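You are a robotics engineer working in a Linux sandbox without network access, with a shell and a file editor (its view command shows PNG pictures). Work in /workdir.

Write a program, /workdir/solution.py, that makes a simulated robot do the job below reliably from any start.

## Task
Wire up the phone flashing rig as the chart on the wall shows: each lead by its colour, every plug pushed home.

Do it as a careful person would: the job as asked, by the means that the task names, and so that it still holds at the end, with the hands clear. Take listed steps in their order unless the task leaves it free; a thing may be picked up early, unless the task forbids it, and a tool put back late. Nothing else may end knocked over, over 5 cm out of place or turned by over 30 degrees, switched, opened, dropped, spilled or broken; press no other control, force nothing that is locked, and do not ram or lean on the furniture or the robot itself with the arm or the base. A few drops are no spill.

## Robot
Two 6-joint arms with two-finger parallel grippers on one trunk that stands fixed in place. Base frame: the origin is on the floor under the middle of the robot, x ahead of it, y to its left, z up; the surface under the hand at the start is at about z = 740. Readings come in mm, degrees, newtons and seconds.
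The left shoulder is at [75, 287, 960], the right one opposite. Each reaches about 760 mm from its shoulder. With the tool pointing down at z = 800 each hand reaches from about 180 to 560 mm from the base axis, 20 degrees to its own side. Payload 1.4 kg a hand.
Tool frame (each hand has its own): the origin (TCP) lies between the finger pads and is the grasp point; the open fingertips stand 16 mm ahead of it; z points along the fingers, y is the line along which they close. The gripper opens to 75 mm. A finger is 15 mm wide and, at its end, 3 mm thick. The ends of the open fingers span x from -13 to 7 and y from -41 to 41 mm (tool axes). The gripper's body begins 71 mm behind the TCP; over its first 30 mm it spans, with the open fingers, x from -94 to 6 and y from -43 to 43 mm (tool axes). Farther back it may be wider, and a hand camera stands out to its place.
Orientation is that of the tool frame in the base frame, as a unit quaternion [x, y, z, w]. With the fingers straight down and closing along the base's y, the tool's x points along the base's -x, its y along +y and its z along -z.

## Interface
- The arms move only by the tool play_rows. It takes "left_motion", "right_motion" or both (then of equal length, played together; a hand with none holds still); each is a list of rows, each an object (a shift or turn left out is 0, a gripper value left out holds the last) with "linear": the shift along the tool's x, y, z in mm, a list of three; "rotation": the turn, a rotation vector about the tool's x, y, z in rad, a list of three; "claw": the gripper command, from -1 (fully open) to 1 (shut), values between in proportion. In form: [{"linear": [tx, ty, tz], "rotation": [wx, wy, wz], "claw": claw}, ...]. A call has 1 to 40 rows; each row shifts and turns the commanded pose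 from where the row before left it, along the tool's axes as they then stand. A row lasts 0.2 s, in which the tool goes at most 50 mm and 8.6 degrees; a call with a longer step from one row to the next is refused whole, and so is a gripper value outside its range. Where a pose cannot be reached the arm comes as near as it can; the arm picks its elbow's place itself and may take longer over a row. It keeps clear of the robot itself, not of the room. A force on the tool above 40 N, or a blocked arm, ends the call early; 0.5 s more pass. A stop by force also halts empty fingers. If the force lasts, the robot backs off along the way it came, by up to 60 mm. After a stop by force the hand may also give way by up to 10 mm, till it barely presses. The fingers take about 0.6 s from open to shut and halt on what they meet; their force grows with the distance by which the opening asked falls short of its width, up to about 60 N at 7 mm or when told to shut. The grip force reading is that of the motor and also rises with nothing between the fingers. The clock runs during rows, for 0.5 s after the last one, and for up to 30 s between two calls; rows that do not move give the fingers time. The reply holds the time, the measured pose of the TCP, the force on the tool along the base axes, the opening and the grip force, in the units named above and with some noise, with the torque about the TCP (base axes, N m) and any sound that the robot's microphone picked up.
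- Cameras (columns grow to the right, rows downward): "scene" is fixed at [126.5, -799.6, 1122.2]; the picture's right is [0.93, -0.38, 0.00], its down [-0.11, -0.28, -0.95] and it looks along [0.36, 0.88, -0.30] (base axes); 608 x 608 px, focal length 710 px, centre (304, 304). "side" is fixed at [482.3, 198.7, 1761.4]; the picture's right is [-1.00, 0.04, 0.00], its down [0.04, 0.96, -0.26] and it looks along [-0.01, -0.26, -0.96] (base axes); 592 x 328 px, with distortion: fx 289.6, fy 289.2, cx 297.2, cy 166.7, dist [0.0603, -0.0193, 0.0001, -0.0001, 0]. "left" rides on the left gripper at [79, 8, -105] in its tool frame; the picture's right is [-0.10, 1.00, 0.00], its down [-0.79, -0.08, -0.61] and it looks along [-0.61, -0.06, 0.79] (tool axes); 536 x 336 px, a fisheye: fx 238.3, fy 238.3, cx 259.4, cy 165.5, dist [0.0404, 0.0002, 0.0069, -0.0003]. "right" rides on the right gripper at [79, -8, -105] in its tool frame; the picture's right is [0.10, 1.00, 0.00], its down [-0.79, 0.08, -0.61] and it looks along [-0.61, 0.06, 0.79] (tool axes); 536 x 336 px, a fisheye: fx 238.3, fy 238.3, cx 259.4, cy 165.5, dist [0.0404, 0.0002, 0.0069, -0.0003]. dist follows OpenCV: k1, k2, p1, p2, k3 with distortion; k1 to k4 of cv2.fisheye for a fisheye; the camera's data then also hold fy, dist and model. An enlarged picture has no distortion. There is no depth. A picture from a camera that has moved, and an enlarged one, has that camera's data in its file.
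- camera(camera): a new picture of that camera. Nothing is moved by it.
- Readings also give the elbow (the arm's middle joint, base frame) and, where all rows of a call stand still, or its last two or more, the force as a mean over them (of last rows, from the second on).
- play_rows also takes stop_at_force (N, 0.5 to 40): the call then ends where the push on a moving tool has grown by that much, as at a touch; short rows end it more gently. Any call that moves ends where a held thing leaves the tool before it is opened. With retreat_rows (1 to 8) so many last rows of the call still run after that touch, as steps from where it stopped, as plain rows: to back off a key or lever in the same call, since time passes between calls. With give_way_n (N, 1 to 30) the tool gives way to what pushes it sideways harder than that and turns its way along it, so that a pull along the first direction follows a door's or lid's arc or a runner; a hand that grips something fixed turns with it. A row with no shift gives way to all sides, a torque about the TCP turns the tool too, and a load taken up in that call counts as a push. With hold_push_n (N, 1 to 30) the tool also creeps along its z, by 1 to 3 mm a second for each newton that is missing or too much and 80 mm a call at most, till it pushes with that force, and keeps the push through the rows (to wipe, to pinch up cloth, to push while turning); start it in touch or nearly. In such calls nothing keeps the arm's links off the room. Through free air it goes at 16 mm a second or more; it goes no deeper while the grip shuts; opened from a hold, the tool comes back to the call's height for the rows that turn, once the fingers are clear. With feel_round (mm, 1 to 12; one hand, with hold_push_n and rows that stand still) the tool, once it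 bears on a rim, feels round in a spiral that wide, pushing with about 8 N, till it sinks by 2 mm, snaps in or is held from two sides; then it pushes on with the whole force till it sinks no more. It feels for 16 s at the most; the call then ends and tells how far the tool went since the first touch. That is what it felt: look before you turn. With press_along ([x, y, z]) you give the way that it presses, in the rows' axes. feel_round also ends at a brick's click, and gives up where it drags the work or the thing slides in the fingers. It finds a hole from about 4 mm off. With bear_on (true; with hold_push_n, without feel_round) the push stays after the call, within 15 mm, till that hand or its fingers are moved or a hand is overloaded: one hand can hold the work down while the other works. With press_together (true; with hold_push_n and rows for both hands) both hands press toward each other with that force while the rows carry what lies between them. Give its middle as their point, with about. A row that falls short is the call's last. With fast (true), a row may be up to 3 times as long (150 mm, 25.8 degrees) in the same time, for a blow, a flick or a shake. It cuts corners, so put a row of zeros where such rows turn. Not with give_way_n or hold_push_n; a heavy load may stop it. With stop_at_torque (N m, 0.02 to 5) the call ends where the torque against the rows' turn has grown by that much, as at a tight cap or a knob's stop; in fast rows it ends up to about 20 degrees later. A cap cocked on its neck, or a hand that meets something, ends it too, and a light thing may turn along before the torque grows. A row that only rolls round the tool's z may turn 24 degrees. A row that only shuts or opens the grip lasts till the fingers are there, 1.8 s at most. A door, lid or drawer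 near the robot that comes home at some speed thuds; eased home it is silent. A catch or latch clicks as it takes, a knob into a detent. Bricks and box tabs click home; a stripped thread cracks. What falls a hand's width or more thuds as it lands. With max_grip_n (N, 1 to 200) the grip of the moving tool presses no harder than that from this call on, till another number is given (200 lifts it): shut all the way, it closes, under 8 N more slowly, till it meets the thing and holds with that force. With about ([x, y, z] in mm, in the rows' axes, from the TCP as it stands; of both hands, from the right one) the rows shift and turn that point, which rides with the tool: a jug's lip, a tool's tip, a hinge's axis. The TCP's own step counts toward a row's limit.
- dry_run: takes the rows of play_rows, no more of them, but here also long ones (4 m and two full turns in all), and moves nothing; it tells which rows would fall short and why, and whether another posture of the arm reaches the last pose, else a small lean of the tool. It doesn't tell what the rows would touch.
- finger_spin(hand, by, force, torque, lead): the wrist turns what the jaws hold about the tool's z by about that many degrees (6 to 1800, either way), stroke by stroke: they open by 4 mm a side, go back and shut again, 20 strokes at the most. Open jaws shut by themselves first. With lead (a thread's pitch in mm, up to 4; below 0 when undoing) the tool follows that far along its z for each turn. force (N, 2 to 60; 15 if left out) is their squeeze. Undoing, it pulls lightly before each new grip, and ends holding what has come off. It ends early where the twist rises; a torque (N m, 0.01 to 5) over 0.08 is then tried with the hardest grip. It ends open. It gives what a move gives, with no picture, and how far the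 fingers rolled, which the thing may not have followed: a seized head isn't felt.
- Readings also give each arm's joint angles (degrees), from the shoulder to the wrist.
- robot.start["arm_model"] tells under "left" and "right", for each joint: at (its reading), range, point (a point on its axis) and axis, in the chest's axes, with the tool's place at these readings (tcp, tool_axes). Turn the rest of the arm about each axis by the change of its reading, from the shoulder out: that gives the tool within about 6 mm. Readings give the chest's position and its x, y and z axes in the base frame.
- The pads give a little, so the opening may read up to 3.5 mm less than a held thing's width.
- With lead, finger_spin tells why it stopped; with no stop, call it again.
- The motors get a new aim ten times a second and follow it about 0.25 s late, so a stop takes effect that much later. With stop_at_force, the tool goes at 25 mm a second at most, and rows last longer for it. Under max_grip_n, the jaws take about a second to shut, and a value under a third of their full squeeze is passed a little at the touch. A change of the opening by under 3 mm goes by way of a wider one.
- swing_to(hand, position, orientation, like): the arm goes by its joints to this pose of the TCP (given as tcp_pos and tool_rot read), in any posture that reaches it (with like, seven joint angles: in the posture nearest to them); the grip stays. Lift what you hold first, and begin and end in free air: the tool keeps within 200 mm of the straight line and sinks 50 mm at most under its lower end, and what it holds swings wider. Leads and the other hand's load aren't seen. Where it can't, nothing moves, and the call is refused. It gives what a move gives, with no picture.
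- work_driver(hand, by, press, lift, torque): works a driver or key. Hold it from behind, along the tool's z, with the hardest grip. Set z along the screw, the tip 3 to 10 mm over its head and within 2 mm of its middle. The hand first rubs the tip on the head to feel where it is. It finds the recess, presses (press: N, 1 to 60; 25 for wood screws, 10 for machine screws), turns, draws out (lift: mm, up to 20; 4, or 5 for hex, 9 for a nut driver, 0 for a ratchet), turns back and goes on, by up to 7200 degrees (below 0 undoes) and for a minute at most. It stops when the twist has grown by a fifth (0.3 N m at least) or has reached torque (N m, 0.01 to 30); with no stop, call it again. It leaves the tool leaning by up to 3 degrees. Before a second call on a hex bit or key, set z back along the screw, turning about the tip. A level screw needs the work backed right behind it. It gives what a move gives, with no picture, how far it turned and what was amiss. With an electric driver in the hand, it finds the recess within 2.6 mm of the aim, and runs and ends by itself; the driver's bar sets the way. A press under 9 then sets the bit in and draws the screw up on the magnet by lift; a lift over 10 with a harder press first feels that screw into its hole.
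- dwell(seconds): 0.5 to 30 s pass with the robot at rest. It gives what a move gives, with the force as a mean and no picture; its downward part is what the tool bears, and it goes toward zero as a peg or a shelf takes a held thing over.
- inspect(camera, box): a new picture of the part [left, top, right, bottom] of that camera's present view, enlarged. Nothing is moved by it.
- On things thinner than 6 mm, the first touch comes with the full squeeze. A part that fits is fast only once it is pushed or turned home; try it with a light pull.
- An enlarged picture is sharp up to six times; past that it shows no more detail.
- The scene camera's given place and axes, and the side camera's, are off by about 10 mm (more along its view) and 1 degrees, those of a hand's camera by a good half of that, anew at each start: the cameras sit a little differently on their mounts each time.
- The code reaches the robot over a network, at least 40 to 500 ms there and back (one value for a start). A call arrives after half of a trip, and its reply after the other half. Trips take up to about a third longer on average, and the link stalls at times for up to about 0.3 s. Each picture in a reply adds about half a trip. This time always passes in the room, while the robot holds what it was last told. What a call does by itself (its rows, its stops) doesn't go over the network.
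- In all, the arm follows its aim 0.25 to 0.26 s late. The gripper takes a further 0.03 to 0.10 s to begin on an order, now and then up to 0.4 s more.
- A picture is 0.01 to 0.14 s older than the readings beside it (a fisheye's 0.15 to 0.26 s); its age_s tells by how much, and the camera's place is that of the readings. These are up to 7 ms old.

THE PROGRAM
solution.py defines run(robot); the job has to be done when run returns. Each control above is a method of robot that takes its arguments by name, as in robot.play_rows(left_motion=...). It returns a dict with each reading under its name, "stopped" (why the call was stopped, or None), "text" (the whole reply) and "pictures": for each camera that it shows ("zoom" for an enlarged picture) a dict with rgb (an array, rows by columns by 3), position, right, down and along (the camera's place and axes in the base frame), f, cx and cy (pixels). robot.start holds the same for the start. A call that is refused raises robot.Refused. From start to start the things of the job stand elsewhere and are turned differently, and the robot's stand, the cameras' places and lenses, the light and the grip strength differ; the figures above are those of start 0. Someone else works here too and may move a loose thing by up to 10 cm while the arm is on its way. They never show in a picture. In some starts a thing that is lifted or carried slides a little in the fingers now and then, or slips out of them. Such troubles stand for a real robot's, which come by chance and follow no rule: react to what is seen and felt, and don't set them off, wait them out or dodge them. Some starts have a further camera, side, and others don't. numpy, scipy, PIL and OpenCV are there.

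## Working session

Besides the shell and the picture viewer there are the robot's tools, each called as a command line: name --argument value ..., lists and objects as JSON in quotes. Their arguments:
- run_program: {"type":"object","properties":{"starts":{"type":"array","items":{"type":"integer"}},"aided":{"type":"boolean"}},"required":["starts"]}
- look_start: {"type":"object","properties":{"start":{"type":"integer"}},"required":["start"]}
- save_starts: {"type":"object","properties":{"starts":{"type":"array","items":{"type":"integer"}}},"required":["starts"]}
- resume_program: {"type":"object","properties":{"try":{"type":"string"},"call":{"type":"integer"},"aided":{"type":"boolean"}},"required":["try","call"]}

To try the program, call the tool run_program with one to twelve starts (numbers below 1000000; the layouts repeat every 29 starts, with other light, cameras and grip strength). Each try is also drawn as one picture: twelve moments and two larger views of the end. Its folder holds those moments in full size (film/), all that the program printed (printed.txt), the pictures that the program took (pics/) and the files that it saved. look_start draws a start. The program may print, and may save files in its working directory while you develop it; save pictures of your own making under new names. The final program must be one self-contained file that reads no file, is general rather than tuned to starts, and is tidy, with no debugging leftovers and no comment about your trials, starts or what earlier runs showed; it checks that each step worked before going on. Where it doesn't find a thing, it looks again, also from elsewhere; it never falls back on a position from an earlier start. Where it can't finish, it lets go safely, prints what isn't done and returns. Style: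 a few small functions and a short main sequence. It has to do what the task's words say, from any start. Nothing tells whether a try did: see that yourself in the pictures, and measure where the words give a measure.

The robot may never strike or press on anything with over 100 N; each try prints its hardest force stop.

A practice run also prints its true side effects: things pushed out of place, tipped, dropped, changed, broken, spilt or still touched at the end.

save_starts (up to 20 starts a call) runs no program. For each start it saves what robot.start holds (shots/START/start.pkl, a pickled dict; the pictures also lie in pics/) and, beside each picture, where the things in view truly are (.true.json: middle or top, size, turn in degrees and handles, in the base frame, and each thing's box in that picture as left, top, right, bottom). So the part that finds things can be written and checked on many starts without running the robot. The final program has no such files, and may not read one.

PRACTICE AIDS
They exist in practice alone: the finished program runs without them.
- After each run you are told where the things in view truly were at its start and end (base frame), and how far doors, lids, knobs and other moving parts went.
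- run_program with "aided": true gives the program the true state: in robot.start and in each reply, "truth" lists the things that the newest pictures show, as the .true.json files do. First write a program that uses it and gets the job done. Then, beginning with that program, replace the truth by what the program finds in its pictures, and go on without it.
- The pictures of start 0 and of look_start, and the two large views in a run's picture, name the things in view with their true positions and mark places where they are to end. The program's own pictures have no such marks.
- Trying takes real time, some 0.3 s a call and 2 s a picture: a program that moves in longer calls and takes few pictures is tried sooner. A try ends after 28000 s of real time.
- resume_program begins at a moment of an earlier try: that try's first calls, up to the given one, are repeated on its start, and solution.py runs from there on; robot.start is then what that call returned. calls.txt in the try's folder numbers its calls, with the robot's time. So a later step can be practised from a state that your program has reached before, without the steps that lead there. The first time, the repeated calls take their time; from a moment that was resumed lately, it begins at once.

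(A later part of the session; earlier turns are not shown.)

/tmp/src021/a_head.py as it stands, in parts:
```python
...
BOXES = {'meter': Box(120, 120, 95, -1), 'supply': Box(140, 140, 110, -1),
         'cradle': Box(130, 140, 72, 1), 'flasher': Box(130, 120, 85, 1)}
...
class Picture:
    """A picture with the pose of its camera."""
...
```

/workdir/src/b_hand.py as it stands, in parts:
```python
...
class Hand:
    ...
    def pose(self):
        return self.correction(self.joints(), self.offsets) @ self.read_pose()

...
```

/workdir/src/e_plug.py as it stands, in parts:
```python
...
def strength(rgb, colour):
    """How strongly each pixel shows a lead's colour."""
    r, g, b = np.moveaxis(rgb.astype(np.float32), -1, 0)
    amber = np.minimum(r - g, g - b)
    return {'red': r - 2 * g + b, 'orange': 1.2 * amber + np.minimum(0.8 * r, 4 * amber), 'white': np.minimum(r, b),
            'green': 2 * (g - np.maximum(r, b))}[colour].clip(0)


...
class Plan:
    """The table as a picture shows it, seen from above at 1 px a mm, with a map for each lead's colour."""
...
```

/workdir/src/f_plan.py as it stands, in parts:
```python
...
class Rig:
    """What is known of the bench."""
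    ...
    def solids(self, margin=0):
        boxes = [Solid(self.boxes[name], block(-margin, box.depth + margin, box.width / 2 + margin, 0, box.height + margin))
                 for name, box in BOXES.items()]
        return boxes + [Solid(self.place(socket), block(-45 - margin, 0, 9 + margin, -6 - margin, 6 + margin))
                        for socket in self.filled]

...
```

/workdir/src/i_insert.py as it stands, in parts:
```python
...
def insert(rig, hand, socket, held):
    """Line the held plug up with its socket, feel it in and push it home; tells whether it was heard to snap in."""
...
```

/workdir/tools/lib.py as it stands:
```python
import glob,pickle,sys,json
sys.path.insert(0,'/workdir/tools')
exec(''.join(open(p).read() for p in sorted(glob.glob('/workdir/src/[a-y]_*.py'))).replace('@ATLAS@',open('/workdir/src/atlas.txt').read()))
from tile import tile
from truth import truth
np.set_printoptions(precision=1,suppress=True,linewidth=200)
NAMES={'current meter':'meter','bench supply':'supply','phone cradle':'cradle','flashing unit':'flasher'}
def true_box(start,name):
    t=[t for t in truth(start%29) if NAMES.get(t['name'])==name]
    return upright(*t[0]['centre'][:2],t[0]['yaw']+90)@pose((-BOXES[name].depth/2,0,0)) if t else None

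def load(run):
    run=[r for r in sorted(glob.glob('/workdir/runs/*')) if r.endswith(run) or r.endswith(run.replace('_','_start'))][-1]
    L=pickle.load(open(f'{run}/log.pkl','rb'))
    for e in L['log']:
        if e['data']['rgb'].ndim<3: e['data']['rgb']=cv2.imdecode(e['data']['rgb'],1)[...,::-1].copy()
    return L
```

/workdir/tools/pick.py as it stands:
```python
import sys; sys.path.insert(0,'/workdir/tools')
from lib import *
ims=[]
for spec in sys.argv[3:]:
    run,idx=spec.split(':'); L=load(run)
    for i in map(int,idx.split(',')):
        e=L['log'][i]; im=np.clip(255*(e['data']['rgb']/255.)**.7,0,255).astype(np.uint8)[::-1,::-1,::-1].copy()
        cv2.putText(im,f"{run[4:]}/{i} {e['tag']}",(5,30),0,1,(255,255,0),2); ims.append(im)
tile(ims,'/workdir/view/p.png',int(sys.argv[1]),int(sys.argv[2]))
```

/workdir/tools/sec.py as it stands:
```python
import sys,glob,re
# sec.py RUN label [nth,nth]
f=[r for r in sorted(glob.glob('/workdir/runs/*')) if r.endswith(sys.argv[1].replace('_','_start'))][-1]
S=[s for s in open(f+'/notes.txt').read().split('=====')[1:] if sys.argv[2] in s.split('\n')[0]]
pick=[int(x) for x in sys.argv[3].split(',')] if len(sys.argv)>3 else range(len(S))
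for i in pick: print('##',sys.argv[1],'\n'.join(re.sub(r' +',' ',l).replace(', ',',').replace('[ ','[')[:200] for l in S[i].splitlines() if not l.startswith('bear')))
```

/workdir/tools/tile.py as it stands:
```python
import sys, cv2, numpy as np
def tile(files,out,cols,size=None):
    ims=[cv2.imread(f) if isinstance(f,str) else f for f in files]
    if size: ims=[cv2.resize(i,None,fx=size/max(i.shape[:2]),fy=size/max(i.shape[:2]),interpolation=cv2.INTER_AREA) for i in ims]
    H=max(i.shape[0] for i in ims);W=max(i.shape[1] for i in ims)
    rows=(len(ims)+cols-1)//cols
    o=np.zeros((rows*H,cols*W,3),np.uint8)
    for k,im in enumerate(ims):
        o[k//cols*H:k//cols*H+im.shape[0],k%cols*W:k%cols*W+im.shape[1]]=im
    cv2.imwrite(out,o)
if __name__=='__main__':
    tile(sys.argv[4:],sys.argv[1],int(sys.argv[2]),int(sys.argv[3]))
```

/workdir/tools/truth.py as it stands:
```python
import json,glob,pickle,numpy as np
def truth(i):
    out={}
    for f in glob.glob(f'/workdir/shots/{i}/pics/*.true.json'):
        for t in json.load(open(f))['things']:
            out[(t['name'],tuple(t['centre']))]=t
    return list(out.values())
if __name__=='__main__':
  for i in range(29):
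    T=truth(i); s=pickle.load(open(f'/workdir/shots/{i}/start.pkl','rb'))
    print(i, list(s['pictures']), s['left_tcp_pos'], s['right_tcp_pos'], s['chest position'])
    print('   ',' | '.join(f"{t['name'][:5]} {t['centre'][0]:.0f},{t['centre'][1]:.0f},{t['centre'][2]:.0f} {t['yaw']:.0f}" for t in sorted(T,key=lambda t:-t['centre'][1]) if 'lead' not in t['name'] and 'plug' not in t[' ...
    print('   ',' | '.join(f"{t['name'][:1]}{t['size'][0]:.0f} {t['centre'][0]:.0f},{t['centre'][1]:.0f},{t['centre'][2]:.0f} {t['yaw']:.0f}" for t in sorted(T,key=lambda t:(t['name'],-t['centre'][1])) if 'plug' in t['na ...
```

View /workdir/view/p.png

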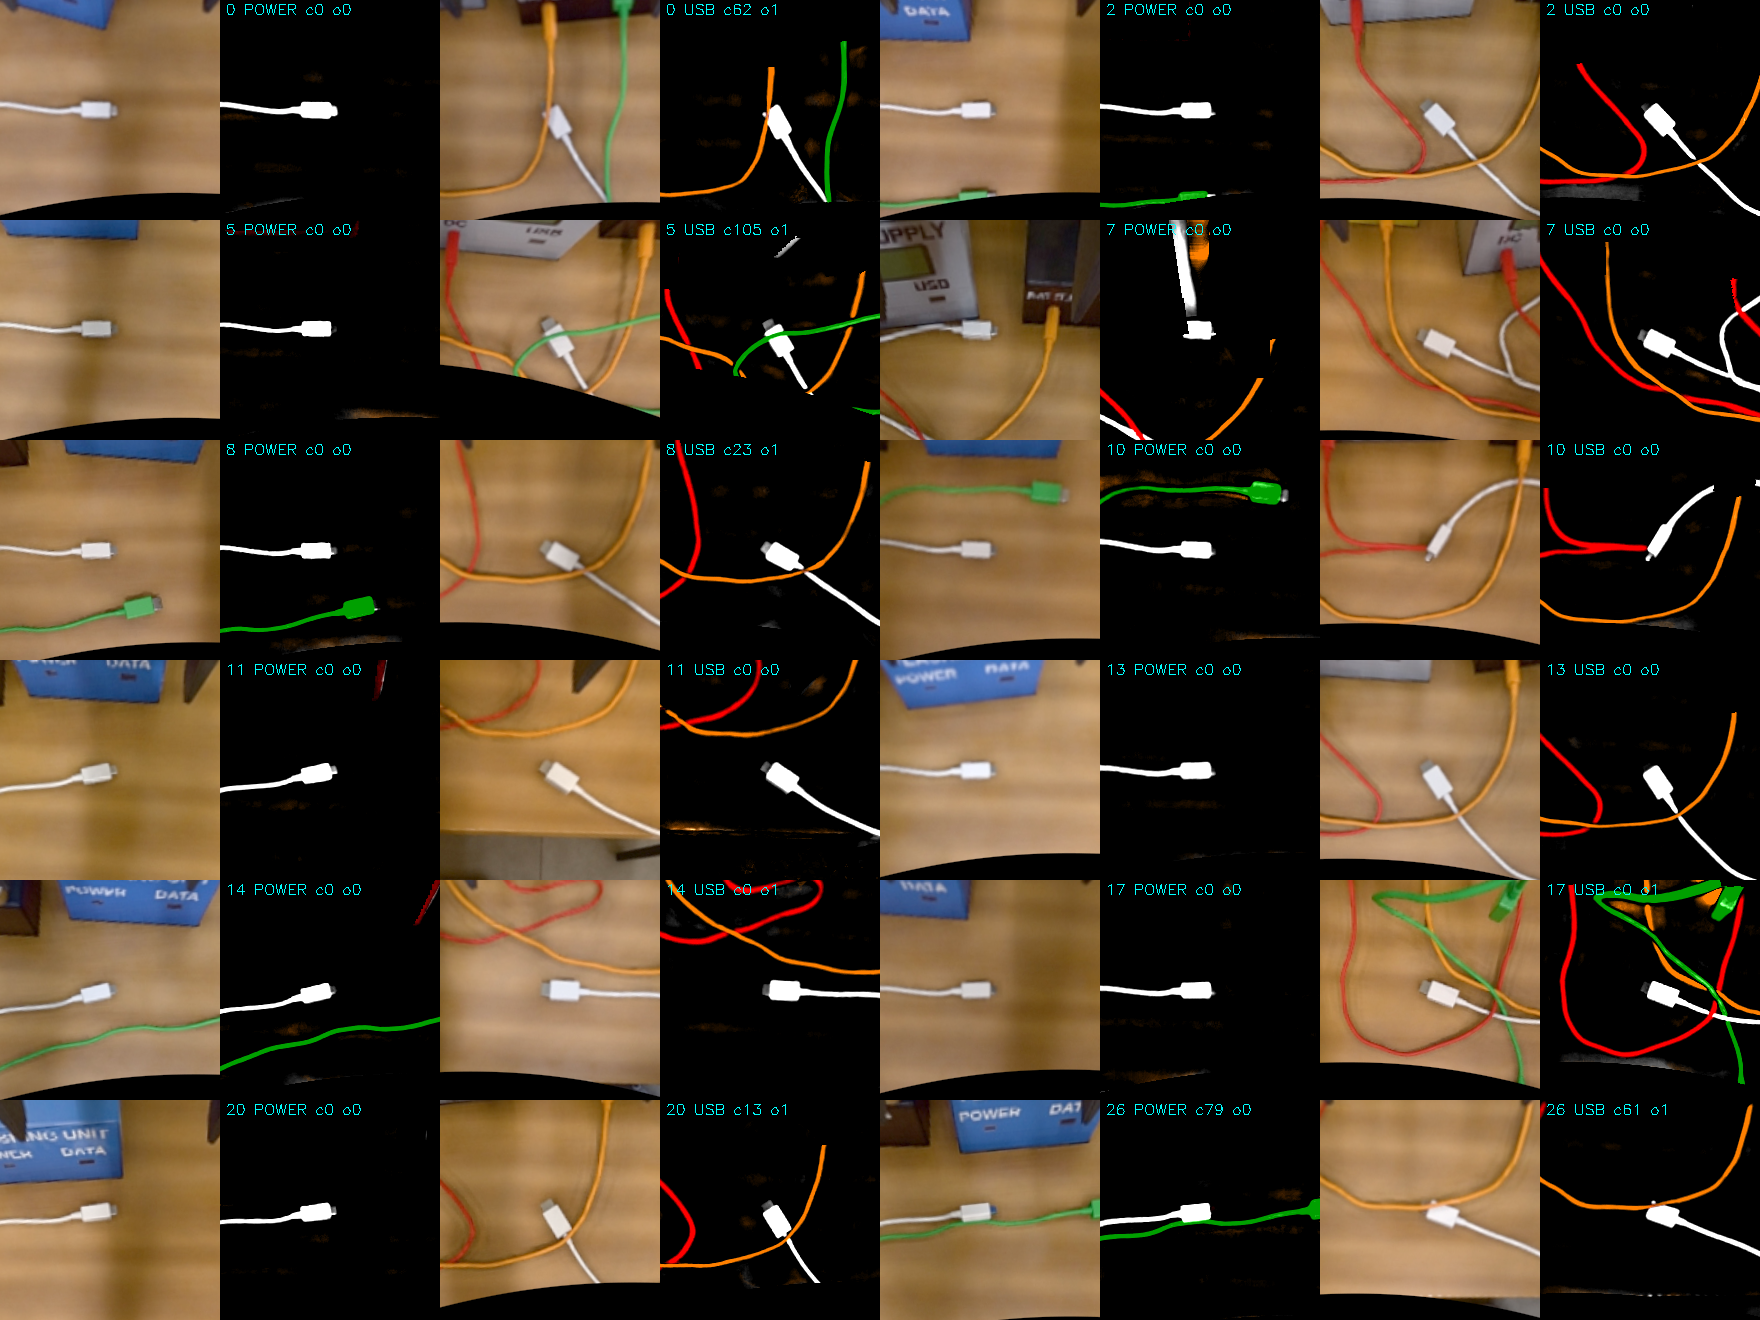

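```bash
cd /workdir && sed -n 376,387p runs/022_start14/calls.txt | cut -c1-330; grep -h -B3 "limit at 40" runs/022_start{8,11,20}/notes.txt | cut -c1-170 | head -60
```

```text
376 609.1 s play_rows
377 610.2 s play_rows
378 611.2 s play_rows
379 611.3 s inspect
380 612.8 s play_rows
381 614.3 s play_rows
382 615.9 s play_rows
383 616.9 s play_rows
384 618.0 s play_rows
385 619.1 s play_rows
386 620.1 s play_rows
387 621.1 s play_rows
[106 examine] examine right [(0.81, 14)] [277.5 -97.2 744.   -0.9  -0.4  78.2]
way ('right', (45, 0, 0, 0)) clutter 0 over False
[107 high] [108 low] found [-0.4 -1.9  0.5] guess [279.4 -97.6 744.3] fit [279.2 -97.8 744.5   0.8   1.2  78.4] 0.74
STOP 391 stopped in row 2 (right hand): the force on the tool passed its limit at 40 N (the readings are from after the
--
way ('right', (45, 0, 0, 0)) clutter 6 over True
relay right 4.5 [-46.9   1.4  -2.8   0.    0.   -8. ] Grasp(tilt=45, skew=0, lean=0, flipped=0) to [362.2  79.8 745.    0.    0.   59.4]
down [-1.2  0.1  0.5 -0.2 -0.5 -0.2] [-2.0, -3.0, 6.7]
[119 down] STOP 436 stopped in row 3 (right hand): the force on the tool passed its limit at 40 N (the readings are from after the
--
[104 examine] examine right [(0.81, 14)] [ 311.1 -203.1  743.7    2.4    1.2   54.1]
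way ('right', (45, 0, 0, 0)) clutter 0 over False
[105 high] [106 low] found [ 0.5 -0.8  0.8] guess [ 311.8 -203.6  744.8] fit [ 311.3 -204.   745.3    1.     1.5   54.7] 0.82
STOP 367 stopped in row 2 (right hand): the force on the tool passed its limit at 40 N (the readings are from after the
--
relay left 4.5 [-115.8  -12.5   -2.2    0.     0.     8. ] Grasp(tilt=45, skew=0, lean=0, flipped=0) to [ 360.5 -385.4  744.5    0.     0.   -78.3]
down [-3.8  1.4 -0.9  0.1 -0.7 -0. ] [-1.4, 1.4, 2.9]
[105 down] gap 3.6 [-1.7, 1.6, 4.7]
STOP 417 stopped in row 2 (left hand): the force on the tool passed its limit at 40 N (the readings are from after the 
--
way ('right', (45, 0, 0, 0)) clutter 0 over True
relay right 4.5 [-36.9   1.4   0.3   0.    0.   -8. ] Grasp(tilt=45, skew=0, lean=0, flipped=0) to [335.6 168.6 742.    0.    0.   71.5]
down [-1.7  1.2 -1.5 -0.5 -0.4  0.5] [-2.6, -6.3, 10.4]
[114 down] STOP 473 stopped in row 1 (right hand): the force on the tool passed its limit at 40 N (the readings are from after the
--
way ('right', (45, 0, 0, 0)) clutter 0 over True
relay right 4.5 [-47.    0.7  -3.    0.    0.   -4. ] Grasp(tilt=45, skew=10, lean=0, flipped=0) to [390.5 -11.9 745.3   0.    0.   41.8]
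down [ 1.5  0.7 -2.1 -0.3  0.3  0. ] [-5.6, -6.5, 15.2]
[129 down] STOP 600 stopped in row 1 (right hand): the force on the tool passed its limit at 40 N (the readings are from after the
--
down [-4.8 -0.7 -1.4  0.1 -0.7  0. ] [-1.2, 3.5, 3.0]
[180 down] STOP 746 stopped in row 2 (left hand): the held thing left the tool; the commanded pose is now the measured one
gap 3.3 [-1.6, 1.7, 0.1]
STOP 750 stopped in row 2 (left hand): the force on the tool passed its limit at 40 N (the readings are from after the 
```

```bash
cd /workdir && python3 tools/sec.py 022_5 "meter IN" 0,1; python3 tools/sec.py 022_13 "supply DC" 0,1; python3 tools/sec.py 022_11 POWER 0;  python3 tools/sec.py 022_14 PHONE 0
```

```text
## 022_5  meter IN t=223.0 real=833 cpu=101
[36 examine] examine left [(0.92,11)] [382.9 272.9 745.1 0.7 0.6 92.4]
way ('left',(45,-20,0,0)) clutter 0 over False
[37 high] [38 low] found [6. 0.7 0.4] guess [380. 272.8 749.6] fit [380.7 273.6 747.1 -0.9 -2.6 92.8] 0.75
down [0.7 -0.7 1.2 0.3 -0.2 -0.2] [-0.6,0.0,3.8]
[39 down] gap 9.5 [-0.7,0.0,2.4]
lifted [-119.3 90.3 15.1 -0.2 0.7 75.2] [0.3,1.3,-1.0] [0.01,0.0,0.0] 9.5
[40 lifted] way [-144.4 41. 98. -0.1 0.7 75. ] [0.5,1.5,-1.0] [0.0,-0.04,-0.02] 9.5
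way [-55.6 -1.4 101.4 -0.3 -2. 0.2] [0.4,-0.7,0.2] [0.03,0.02,0.06] 9.5
[41 above] panel [9.6 -0.6 -6.8 -0.8 0.1 2.8] (75,76,92)
[43 held] [44 held] held [-0. 0.8 3.7 0. -2. 0. ] 0.67
panel [-0.9 -1.1 4.3 -0.1 -0.4 0.1] (37,37,92)
panel [0. 1.4 -1.4 0.1 0.1 0.2] (34,34,92)
[cp134] near [-13.1 -0. 0.3 0.3 -2.2 0. ] [-2.2,-0.4,2.9] [0.01,-0.02,0.0] 9.4
felt [-16.9,4.3,5.9] None ['uch: [6.7,0.5,0.8]']
press 10 False [0.8 1.9 -0.2 -0.3 -0. 0.6] [-10.4,-0.6,2.5] [-0.18,-0.08,-0.04]
let up [2.4 1.5 -0.8 -0.3 0.6 0.1] [1.8,-1.0,1.1] [0.0,-0.03,-0.08]
after [-7.5 2. -4. 3.9 9.3 -0.7] [1.8,-1.0,1.1] [0.0,-0.03,-0.08] 9.4
[47 failed] [48 held] [49 held] held [-0. -0.8 -2.9 0. 2.5 0. ] 0.44
panel [-21.6 2.2 1.2 -0.2 0.1 2.4] (30,30,92)
panel None 0
[cp162] near [-10.3 -0.4 -0.1 -0.2 -2.4 -0.2] [0.2,-0.9,-0.6] [0.01,0.02,0.04] 9.4
felt [-10.1,0.2,3.1] None ['h: [25.1,7.9,-0.5]']
press 10 False [-0.9 0.4 -0.2 0. -0.4 -0. ] [-10.6,0.4,-0.3] [-0.07,-0.08,0.05]
let up [2.9 0.9 0.5 -0.6 0.8 -0.3] [-2.1,0.5,0.7] [0.0,0.01,-0.01]
after [13.7 8.1 -8.7 4.6 8.9 0.1] [-2.1,0.5,0.7] [0.0,0.01,-0.01] 9.4
[52 failed] trouble in insert the plug would not go in 9.4 [0.3,-0.4,-0.6]
[53 trouble] TROUBLE the plug would not go in
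## 022_5  meter IN t=365.2 real=1353 cpu=109
[55 examine] examine left [(0.88,11)] [393.9 279.5 745.5 0.4 0.3 72.1]
way ('left',(45,0,0,0)) clutter 0 over False
[56 high] [57 low] found [4.5 3.2 -0. ] guess [390.6 280.5 748.4] fit [391. 278.9 747.5 0.5 0.9 72.4] 0.61
down [1.5 2. 1.3 -0.1 -0.1 0.4] [-1.6,0.4,3.1]
[58 down] gap 9.5 [-1.9,2.2,2.9]
lifted [-89.6 102.9 21. 0.7 0.5 68.7] [-0.2,-0.2,-0.7] [0.03,-0.04,-0.05] 9.5
[59 lifted] way [-124.4 55.6 102.6 1.1 0.5 68.8] [0.1,0.7,-1.4] [0.01,0.0,-0.02] 9.5
way [-54.8 -2.9 105.7 -0.4 -2.6 -0.1] [1.3,-1.2,0.1] [0.02,0.02,0.04] 9.5
[60 above] panel [23.3 10.5 -4.1 0.2 0.2 -8.2] (70,71,92)
[62 held] [63 held] held [-0. 0.2 2.1 0. -1. 0. ] 0.71
panel [-1.2 -1.1 3.2 -0.1 -0.2 0.1] (32,33,92)
panel [-0.8 0.2 -0.2 0.1 0. 0. ] (36,36,92)
[cp222] near [-11.9 -0.2 0.3 0.2 -2.5 -0. ] [0.3,0.0,0.3] [-0.03,0.05,0.01] 9.5
felt [1.7,-1.0,-1.5] snap it sank and bears again,or is held from ['ch: [7.2,-0.4,2.1]']
after [-1.2 -0.1 0.5 1.4 1.7 -0.3] [1.7,-1.0,-1.5] [-0.01,0.04,-0.05] 9.5
## 022_13  supply DC t=273.3 real=996 cpu=105
[48 examine] examine left [(0.91,11)] [437.3 -11.1 745.3 -0.5 0.6 -80. ]
way ('left',(45,10,0,0)) clutter 0 over False
[49 high] [50 low] found [6.6 4.8 0.2] guess [441.3 -11.1 748.8] fit [440.8 -10.3 748.1 -1.7 -0.7 -80.3] 0.78
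down [1.7 -0.5 -0. -0.1 0.2 -0. ] [-2.0,2.0,4.3]
[51 down] gap 9.5 [-0.3,0.9,2.7]
lifted [-9.8 -238.7 22.1 0.1 0.3 -67.6] [-0.9,1.0,-1.7] [-0.01,0.02,-0.03] 9.5
[52 lifted] way [-40.4 -189.9 107.3 0. -0.1 -67.5] [1.1,-0.7,-0.4] [0.01,-0.02,0.04] 9.5
way [-55.1 -0.9 107.8 -0. -2.6 -0.6] [-0.1,-0.2,-0.2] [0.0,-0.04,-0.04] 9.5
[53 above] panel [0. 1.1 0.2 -0.1 0.2 0.2] (89,98,108)
[55 held] [56 held] held [-0.2 0.5 5.5 0. -7.5 0. ] 0.76
panel [-1.5 -1.3 1.5 0. -0.2 0.4] (50,57,108)
panel [0. 0.4 0.7 0.1 0.1 -0.1] (51,57,108)
[cp181] near [-12.1 -0.5 0.5 0.1 -2.5 0.1] [-0.7,0.3,1.1] [0.01,0.0,0.03] 9.5
felt [-8.6,1.9,2.9] None ['ch: [2.2,-3.7,2.2]']
STOP 183 stopped in row 6 (left hand): the arm was blocked; the commanded pose is now the measured one
press 10 False [10.5 1.7 -1.4 -0.4 2.3 0.5] [-0.8,-0.6,-0.5] [-0.01,0.03,-0.03]
after [-16.7 -3.5 -12.6 -0.2 9.7 -0.2] [-0.8,-0.6,-0.5] [-0.01,0.03,-0.03] 9.5
[59 failed] [60 held] [61 held] held [-0. -0.5 0.8 0. -1.5 0. ] 0.7
panel [0.6 -1.6 -0.1 -0. 0. -0.3] (57,60,108)
panel [-0.3 2. 0. -0.1 -0.1 0.3] (53,59,108)
[cp197] near [-11.8 -0.3 0.3 0. -2.5 0.1] [-0.3,1.1,1.1] [-0.01,0.0,0.02] 9.5
felt [-14.5,0.1,6.7] None ['ch: [3.0,-4.6,4.0]']
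press 10 False [-0.2 -0.4 -0.4 0.1 0. 0.1] [-9.3,0.6,3.0] [0.13,0.1,0.14]
let up [2.2 -0.1 -0.8 -0. 0.4 0.4] [-3.3,0.5,0.6] [0.02,0.0,-0.02]
after [-7.8 -4.1 -8. -2.3 8. 0.7] [-3.3,0.5,0.6] [0.02,0.0,-0.02] 9.5
[64 failed] trouble in insert the plug would not go in 9.5 [1.8,0.2,-0.7]
[65 trouble] TROUBLE the plug would not go in
## 022_13  supply DC t=416.9 real=1447 cpu=114
[67 examine] examine right [(0.88,11)] [442.8 -12.6 745.9 -0.1 0.1 -70.4]
way ('left',(45,0,0,0)) clutter 0 over False
[68 high] [69 low] found [7.6 -3.4 -0.4] guess [440.4 -15.2 748.9] fit [440.9 -14.5 748.3 -0.3 0.1 -69.8] 0.74
down [0.6 0.9 0.9 -0.2 -0.2 -0.1] [-1.0,1.4,2.9]
[70 down] gap 9.4 [-0.4,1.0,1.0]
lifted [-15.2 -243.5 19.3 -0.1 0.5 -67.4] [0.4,-0.2,-1.4] [0.02,-0.02,0.01] 9.4
[71 lifted] way [-45.2 -194.2 103.9 0. 0.2 -67.3] [2.1,-0.9,-0.5] [-0.02,-0.03,0.02] 9.4
way [-53.3 -1.4 104.6 -0.1 -2.7 -0.6] [-1.7,0.1,-0.2] [0.03,0.0,-0.09] 9.4
[72 above] panel [2. 1. -2.3 0. 0.2 -0.9] (81,90,108)
[74 held] [75 held] held [-0.3 0.5 -1.3 0. 8.5 0. ] 0.67
panel [-1.3 -1.2 2. 0.1 -0.3 0.4] (56,60,108)
panel [-0.7 -0.2 -1.1 -0.1 -0.1 0.3] (53,58,108)
[cp260] near [-10.9 -0.4 1. 0.1 -2.9 -0.1] [0.3,-0.4,1.0] [0.0,0.01,0.0] 9.4
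felt [0.0,0.2,-0.2] snap it sank and bears again,or is held from ['ch: [5.2,-1.3,1.8]']
after [1.8 0.4 -2. 2.7 1. 1.3] [0.0,0.2,-0.2] [0.06,0.05,0.02] 9.4
## 022_11  flasher POWER t=402.2 real=1367 cpu=114
[72 examine] examine right [(0.83,14),(0.48,17)] [480. -375.9 743. 0.9 -0.7 -78.2]
way ('right',(45,0,0,0)) clutter 0 over False
[73 high] [74 low] found [-2. -0.8 1.5] guess [479.4 -376. 743.2] fit [478.8 -373.8 744.7 1.2 -0. -78.1] 0.79
down [0.5 -0.7 -0.1 0.2 0.1 -0.4] [-1.2,0.1,2.2]
[75 down] gap 12.2 [-0.1,0.2,2.3]
lifted [-75.8 -54.8 21.5 -0.4 0.6 -75. ] [-1.8,0.1,-0.6] [-0.06,0.01,0.01] 12.2
[76 lifted] way [-129.8 -31.1 104. 0.3 0.4 -75.2] [1.4,0.8,-0.5] [-0.02,0.02,0.02] 12.2
way [-190.8 -99.5 273.4 -0.1 0. -17.2] [-0.8,1.1,-3.4] [0.0,-0.03,-0.06] 12.2
way [-53.7 -3.1 108.3 -0.3 -2.6 0. ] [-0.9,0.0,-0.1] [0.02,0.04,-0.01] 12.2
[77 above] panel [0.6 1.1 0.3 0.1 -0.1 0.2] (143,156,185)
[79 held] [80 held] held [-0. -0.1 2. 0. -2. 0. ] 0.81
panel [-2.5 -2.1 2.3 -0.1 0.1 -0.2] (96,109,185)
panel [-0.3 -0.7 -0.3 0. -0.3 -0.1] (99,113,185)
[cp272] near [-8.9 0.2 0.4 -0.4 -2.5 -0.2] [-1.2,-0.1,0.8] [0.04,-0.03,0.05] 12.2
felt [-10.7,0.6,-0.2] None ['uch: [7.6,2.2,0.7]']
press 10 False [0.1 -0.1 -0.3 -0.4 0.5 0.1] [-9.7,0.5,-0.4] [-0.03,0.17,-0.04]
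let up [12.1 -0.2 0.8 -0.2 3.7 0.5] [-1.0,-0.6,1.1] [0.01,-0.01,0.0]
after [-9.7 0.6 -18.2 1.4 17.6 -0.3] [-1.0,-0.6,1.1] [0.01,-0.01,0.0] 12.2
[83 failed] [84 held] [85 held] held [-0. -0.1 -0.4 0. -1.5 0. ] 0.83
panel [3.1 5.4 0.5 0. 0.5 -1.9] (93,109,185)
panel [-0.4 -1. -0.4 -0. -0.5 0.2] (97,111,185)
[cp291] near [-7.8 0.3 -0. -0. -2.8 0.3] [-1.5,-0.2,-0.6] [-0.01,0.01,0.01] 12.2
felt [1.5,0.4,-1.8] snap it sank and bears again,or is held fro ['ch: [7.1,-1.8,3.7]']
after [0.4 -0.9 0.7 0.2 5.3 0.9] [1.5,0.4,-1.8] [-0.01,0.09,0.01] 12.2
## 022_14  cradle PHONE t=755.9 real=2151 cpu=146
[107 examine] examine left [(0.79,14),(0.43,17)] [315.9 222.7 742.9 -1.8 -1.5 93.7]
way ('right',(45,0,0,0)) clutter 40 over True
no relay 0 12
[108 high] [109 low] found [11.4 -1.7 1.6] guess [317.5 228.2 748. ] fit [317. 226.5 749. 0.2 0.9 92.8] 0.64
down [-2.2 -1.9 0.4 0.1 -0.3 -0. ] [1.9,1.6,1.5]
[110 down] gap 12.6 [-0.5,-0.9,1.6]
lifted [-193. 239.2 -10.4 0.7 1. 95.8] [-0.3,-0.8,-1.1] [0.03,-0.02,-0.02] 12.6
[111 lifted] way [-184.3 180.9 73.7 0.4 0.9 95.5] [1.9,2.0,-0.2] [0.04,0.04,-0.04] 12.6
way [-51.1 0.4 77.1 0.9 -2.5 0.7] [-0.9,-0.7,0.3] [0.04,0.0,-0.03] 12.6
[112 above] panel [-1.8 -2.4 -4.1 0.1 0.9 -1. ] (56,60,74)
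[114 held] [115 held] held [-0. 0.2 -0.2 0. 1. 0. ] 0.84
panel [-3.4 2.1 2.6 0.3 -0.4 0.4] (44,45,74)
panel [1.2 -1.6 -0.7 0.1 0.2 0.2] (53,54,74)
[cp515] near [-9.7 -0.1 -0.4 -0.2 -2.4 -0. ] [-2.0,-0.9,-0.1] [0.03,-0.06,0.0] 12.5
felt [-12.5,-1.9,-0.7] None ['h: [3.9,-0.1,-0.3]']
press 10 False [1.2 -0.2 0.2 0.2 0.6 1.1] [-8.5,1.7,0.4] [0.13,0.1,-0.03]
let up [3.7 1.4 -0.3 0.1 1.6 2. ] [-1.4,-0.8,0.9] [-0.01,-0.04,-0.03]
after [-4.1 2.4 -14.1 -4.1 14.5 4.4] [-1.4,-0.8,0.9] [-0.01,-0.04,-0.03] 12.5
[118 failed] [119 held] [120 held] held [-0. 0.1 0.2 0. 1. 0. ] 0.85
panel [-0.1 0.2 0.5 -0.1 0.2 -0.2] (47,48,74)
panel [0.1 -0.6 -0.8 0.1 -0.1 0.2] (52,53,74)
[cp536] near [-8.7 0.7 -0.3 0. -2.6 0.1] [0.3,1.2,0.1] [-0.01,-0.02,-0.05] 12.5
felt [0.5,0.6,-1.1] snap it sank and bears again,or is held fro ['ch: [5.6,-0.1,1.5]']
after [1.3 0.7 -0.4 -3.3 2.2 2.6] [0.5,0.6,-1.1] [-0.04,0.05,-0.01] 12.5
```

```bash
cd /workdir && python3 tools/pick.py 4 450 022_5:43,47,48,52 022_13:55,59,60,64 022_11:79,83 022_14:114,118
```

```text
(no output)
```

View /workdir/view/p.png

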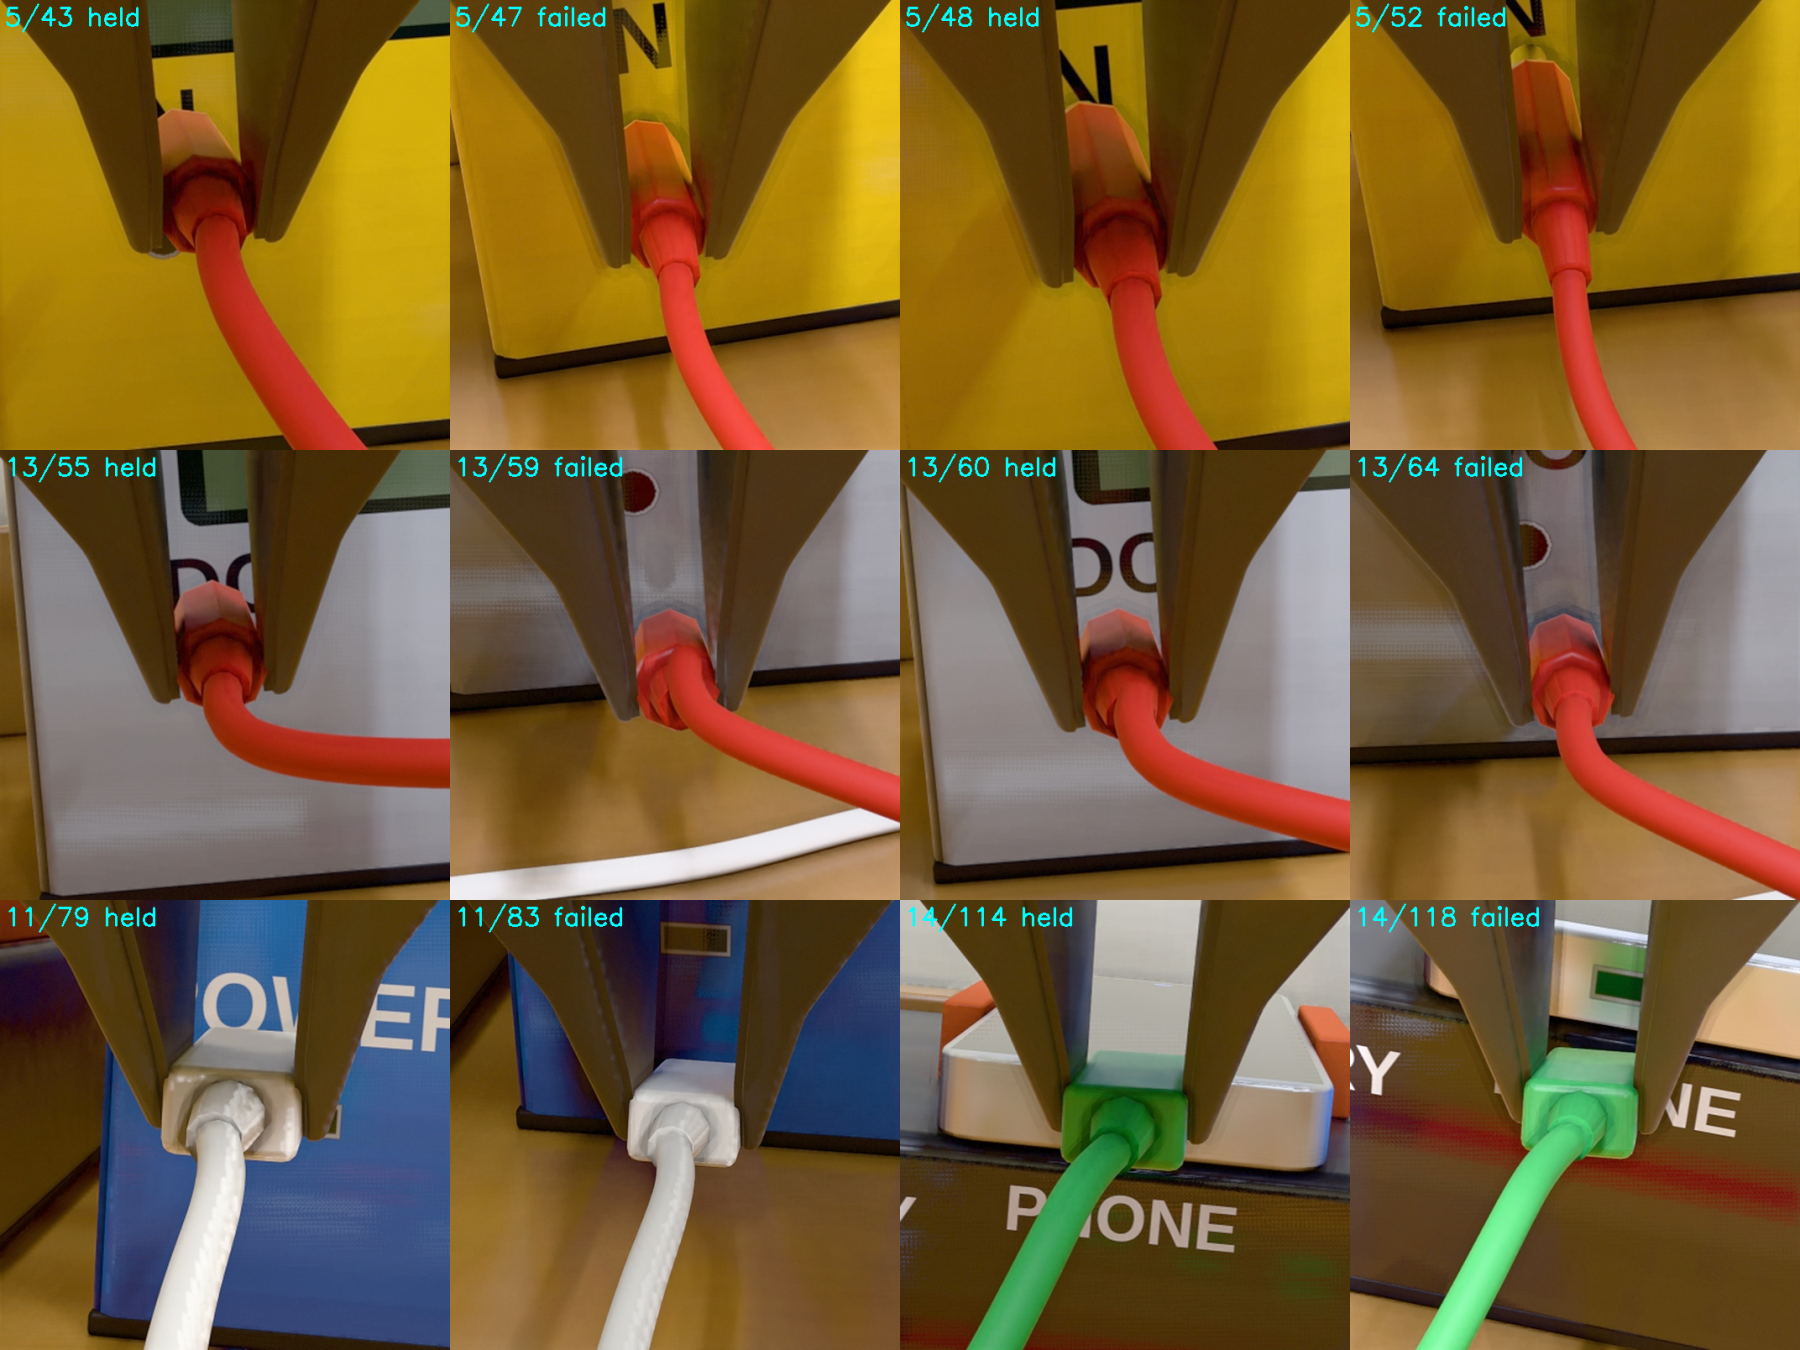

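```bash
cd /workdir && python3 - <<'EOF'
import glob,re,collections
D=collections.defaultdict(list)
for f in sorted(glob.glob('runs/022_*/notes.txt')):
    prev=None
    for l in open(f):
        l=re.sub(r'\[(cp)?\d+( \w+)?\] ','',l)
        if l.startswith('reseat'): prev='r'
        if l.startswith('seat'):
            D[l.split()[2]].append(l.split()[-1]+(prev or '')); prev=None
for k,v in D.items(): print(k,' '.join(v))
EOF
cat > tools/orange.py <<'EOF'
import sys; sys.path.insert(0,'/workdir/tools')
from lib import *
# ratio of red to the wood's red on strong orange pixels, by blob shape
for n,i in ((14,85),(20,85),(0,None),(8,None),(10,None),(11,None),(13,None),(26,None),(2,None),(7,None),(5,None)):
    L=load(f'022_{n}')['log']
    o=L[i] if i else [e for e in L if e['tag']=='over'][-1]
    pic=Picture(o['data'],o['pose']); rig=Rig([], {k:true_box(n,k) for k in BOXES}); 
    plan=Plan(pic,rig.solids(6),(400,pic.pose[1,3]),(220,220))
    rgb=plan.rgb; wood=cv2.medianBlur(np.uint8(np.where(plan.seen[...,None],rgb,np.median(rgb[plan.seen],axis=0))),45)
    k,lab,st,_=cv2.connectedComponentsWithStats(np.uint8(plan.maps['orange']>.5))
    raw=2.5*(strength(rgb,'orange')-strength(wood,'orange'))/(wood[...,0]+10.)-.25
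    print(n,[(int(st[j,4]),np.round(np.percentile((rgb[...,0]/(wood[...,0]+1.))[lab==j],[10,50]),2).tolist(),round(float(np.median(raw[lab==j])),2)) for j in range(1,k) if st[j,4]>25])
EOF
python3 tools/orange.py
```

```text
DATA 0.05 -0.08 0.07 -0.16 -0.23 -0.05 -0.22 0.69 0.16 0.09 -0.01 -0.15
POWER 0.23 0.38 0.22 0.08 0.3 0.2 0.14 -0.02 -0.03 0.07 0.08 0.07 -0.02
PHONE 2.19 1.05r 0.3 0.1 1.71 0.37r 0.38 -0.1 -0.1 0.48 -0.03 -0.01 -0.08 -0.05 -0.03 0.03
BATTERY 0.44 0.36 0.79 1.65 0.32r 0.54 0.38 1.14 0.79r 0.71 0.25 2.25 0.56r 0.56 1.52 0.58r 0.87 0.86r 0.76 1.02 0.71r
USB 0.69 0.31 0.17 -0.34 1.05 -0.32r 0.48 0.1 0.15 -0.11 0.34 0.24 -0.05 0.06 -0.05 0.31
DC -0.03 0.28 0.26 1.33 0.25r 0.02 0.39 0.04 0.42 0.09 0.21 1.17 0.21r 0.23 0.17 0.18
OUT 0.49 0.16 0.53 0.76 0.33 0.37 0.72 0.38 0.29 1.09 0.7r 0.26 0.29 0.23 0.37
IN -0.01 0.15 0.49 0.1 0.17 0.34 -0.15 0.42 0.17 0.2 0.91 0.34r 0.18 0.23 0.19
14 [(32, [0.97, 0.99], 0.68), (202, [0.86, 0.92], 0.86)]
20 [(155, [1.19, 1.25], 0.83), (44, [1.01, 1.06], 0.7), (92, [1.01, 1.13], 0.65), (410, [1.22, 1.35], 0.98)]
0 [(31, [1.1, 1.11], 0.59), (2710, [1.21, 1.38], 1.14)]
8 [(444, [1.22, 1.32], 0.91), (1925, [1.21, 1.35], 1.05)]
10 [(2247, [1.23, 1.39], 1.11)]
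11 [(1076, [1.23, 1.33], 0.88), (33, [1.29, 1.33], 0.57), (40, [1.26, 1.34], 0.76), (188, [1.25, 1.4], 1.03)]
13 [(58, [0.84, 0.87], 1.09), (1855, [1.21, 1.38], 1.12)]
26 [(95, [0.95, 1.02], 1.02), (2310, [1.2, 1.38], 1.13)]
2 [(2397, [1.21, 1.46], 1.38)]
7 [(699, [1.2, 1.44], 1.34), (223, [0.69, 0.8], 1.08), (522, [1.26, 1.48], 1.32)]
5 [(151, [0.94, 0.99], 0.68), (169, [1.01, 1.13], 0.91), (41, [0.62, 0.69], 1.61), (125, [0.82, 0.97], 0.76), (245, [1.13, 1.2], 0.84), (47, [1.19, 1.29], 0.81)]
```

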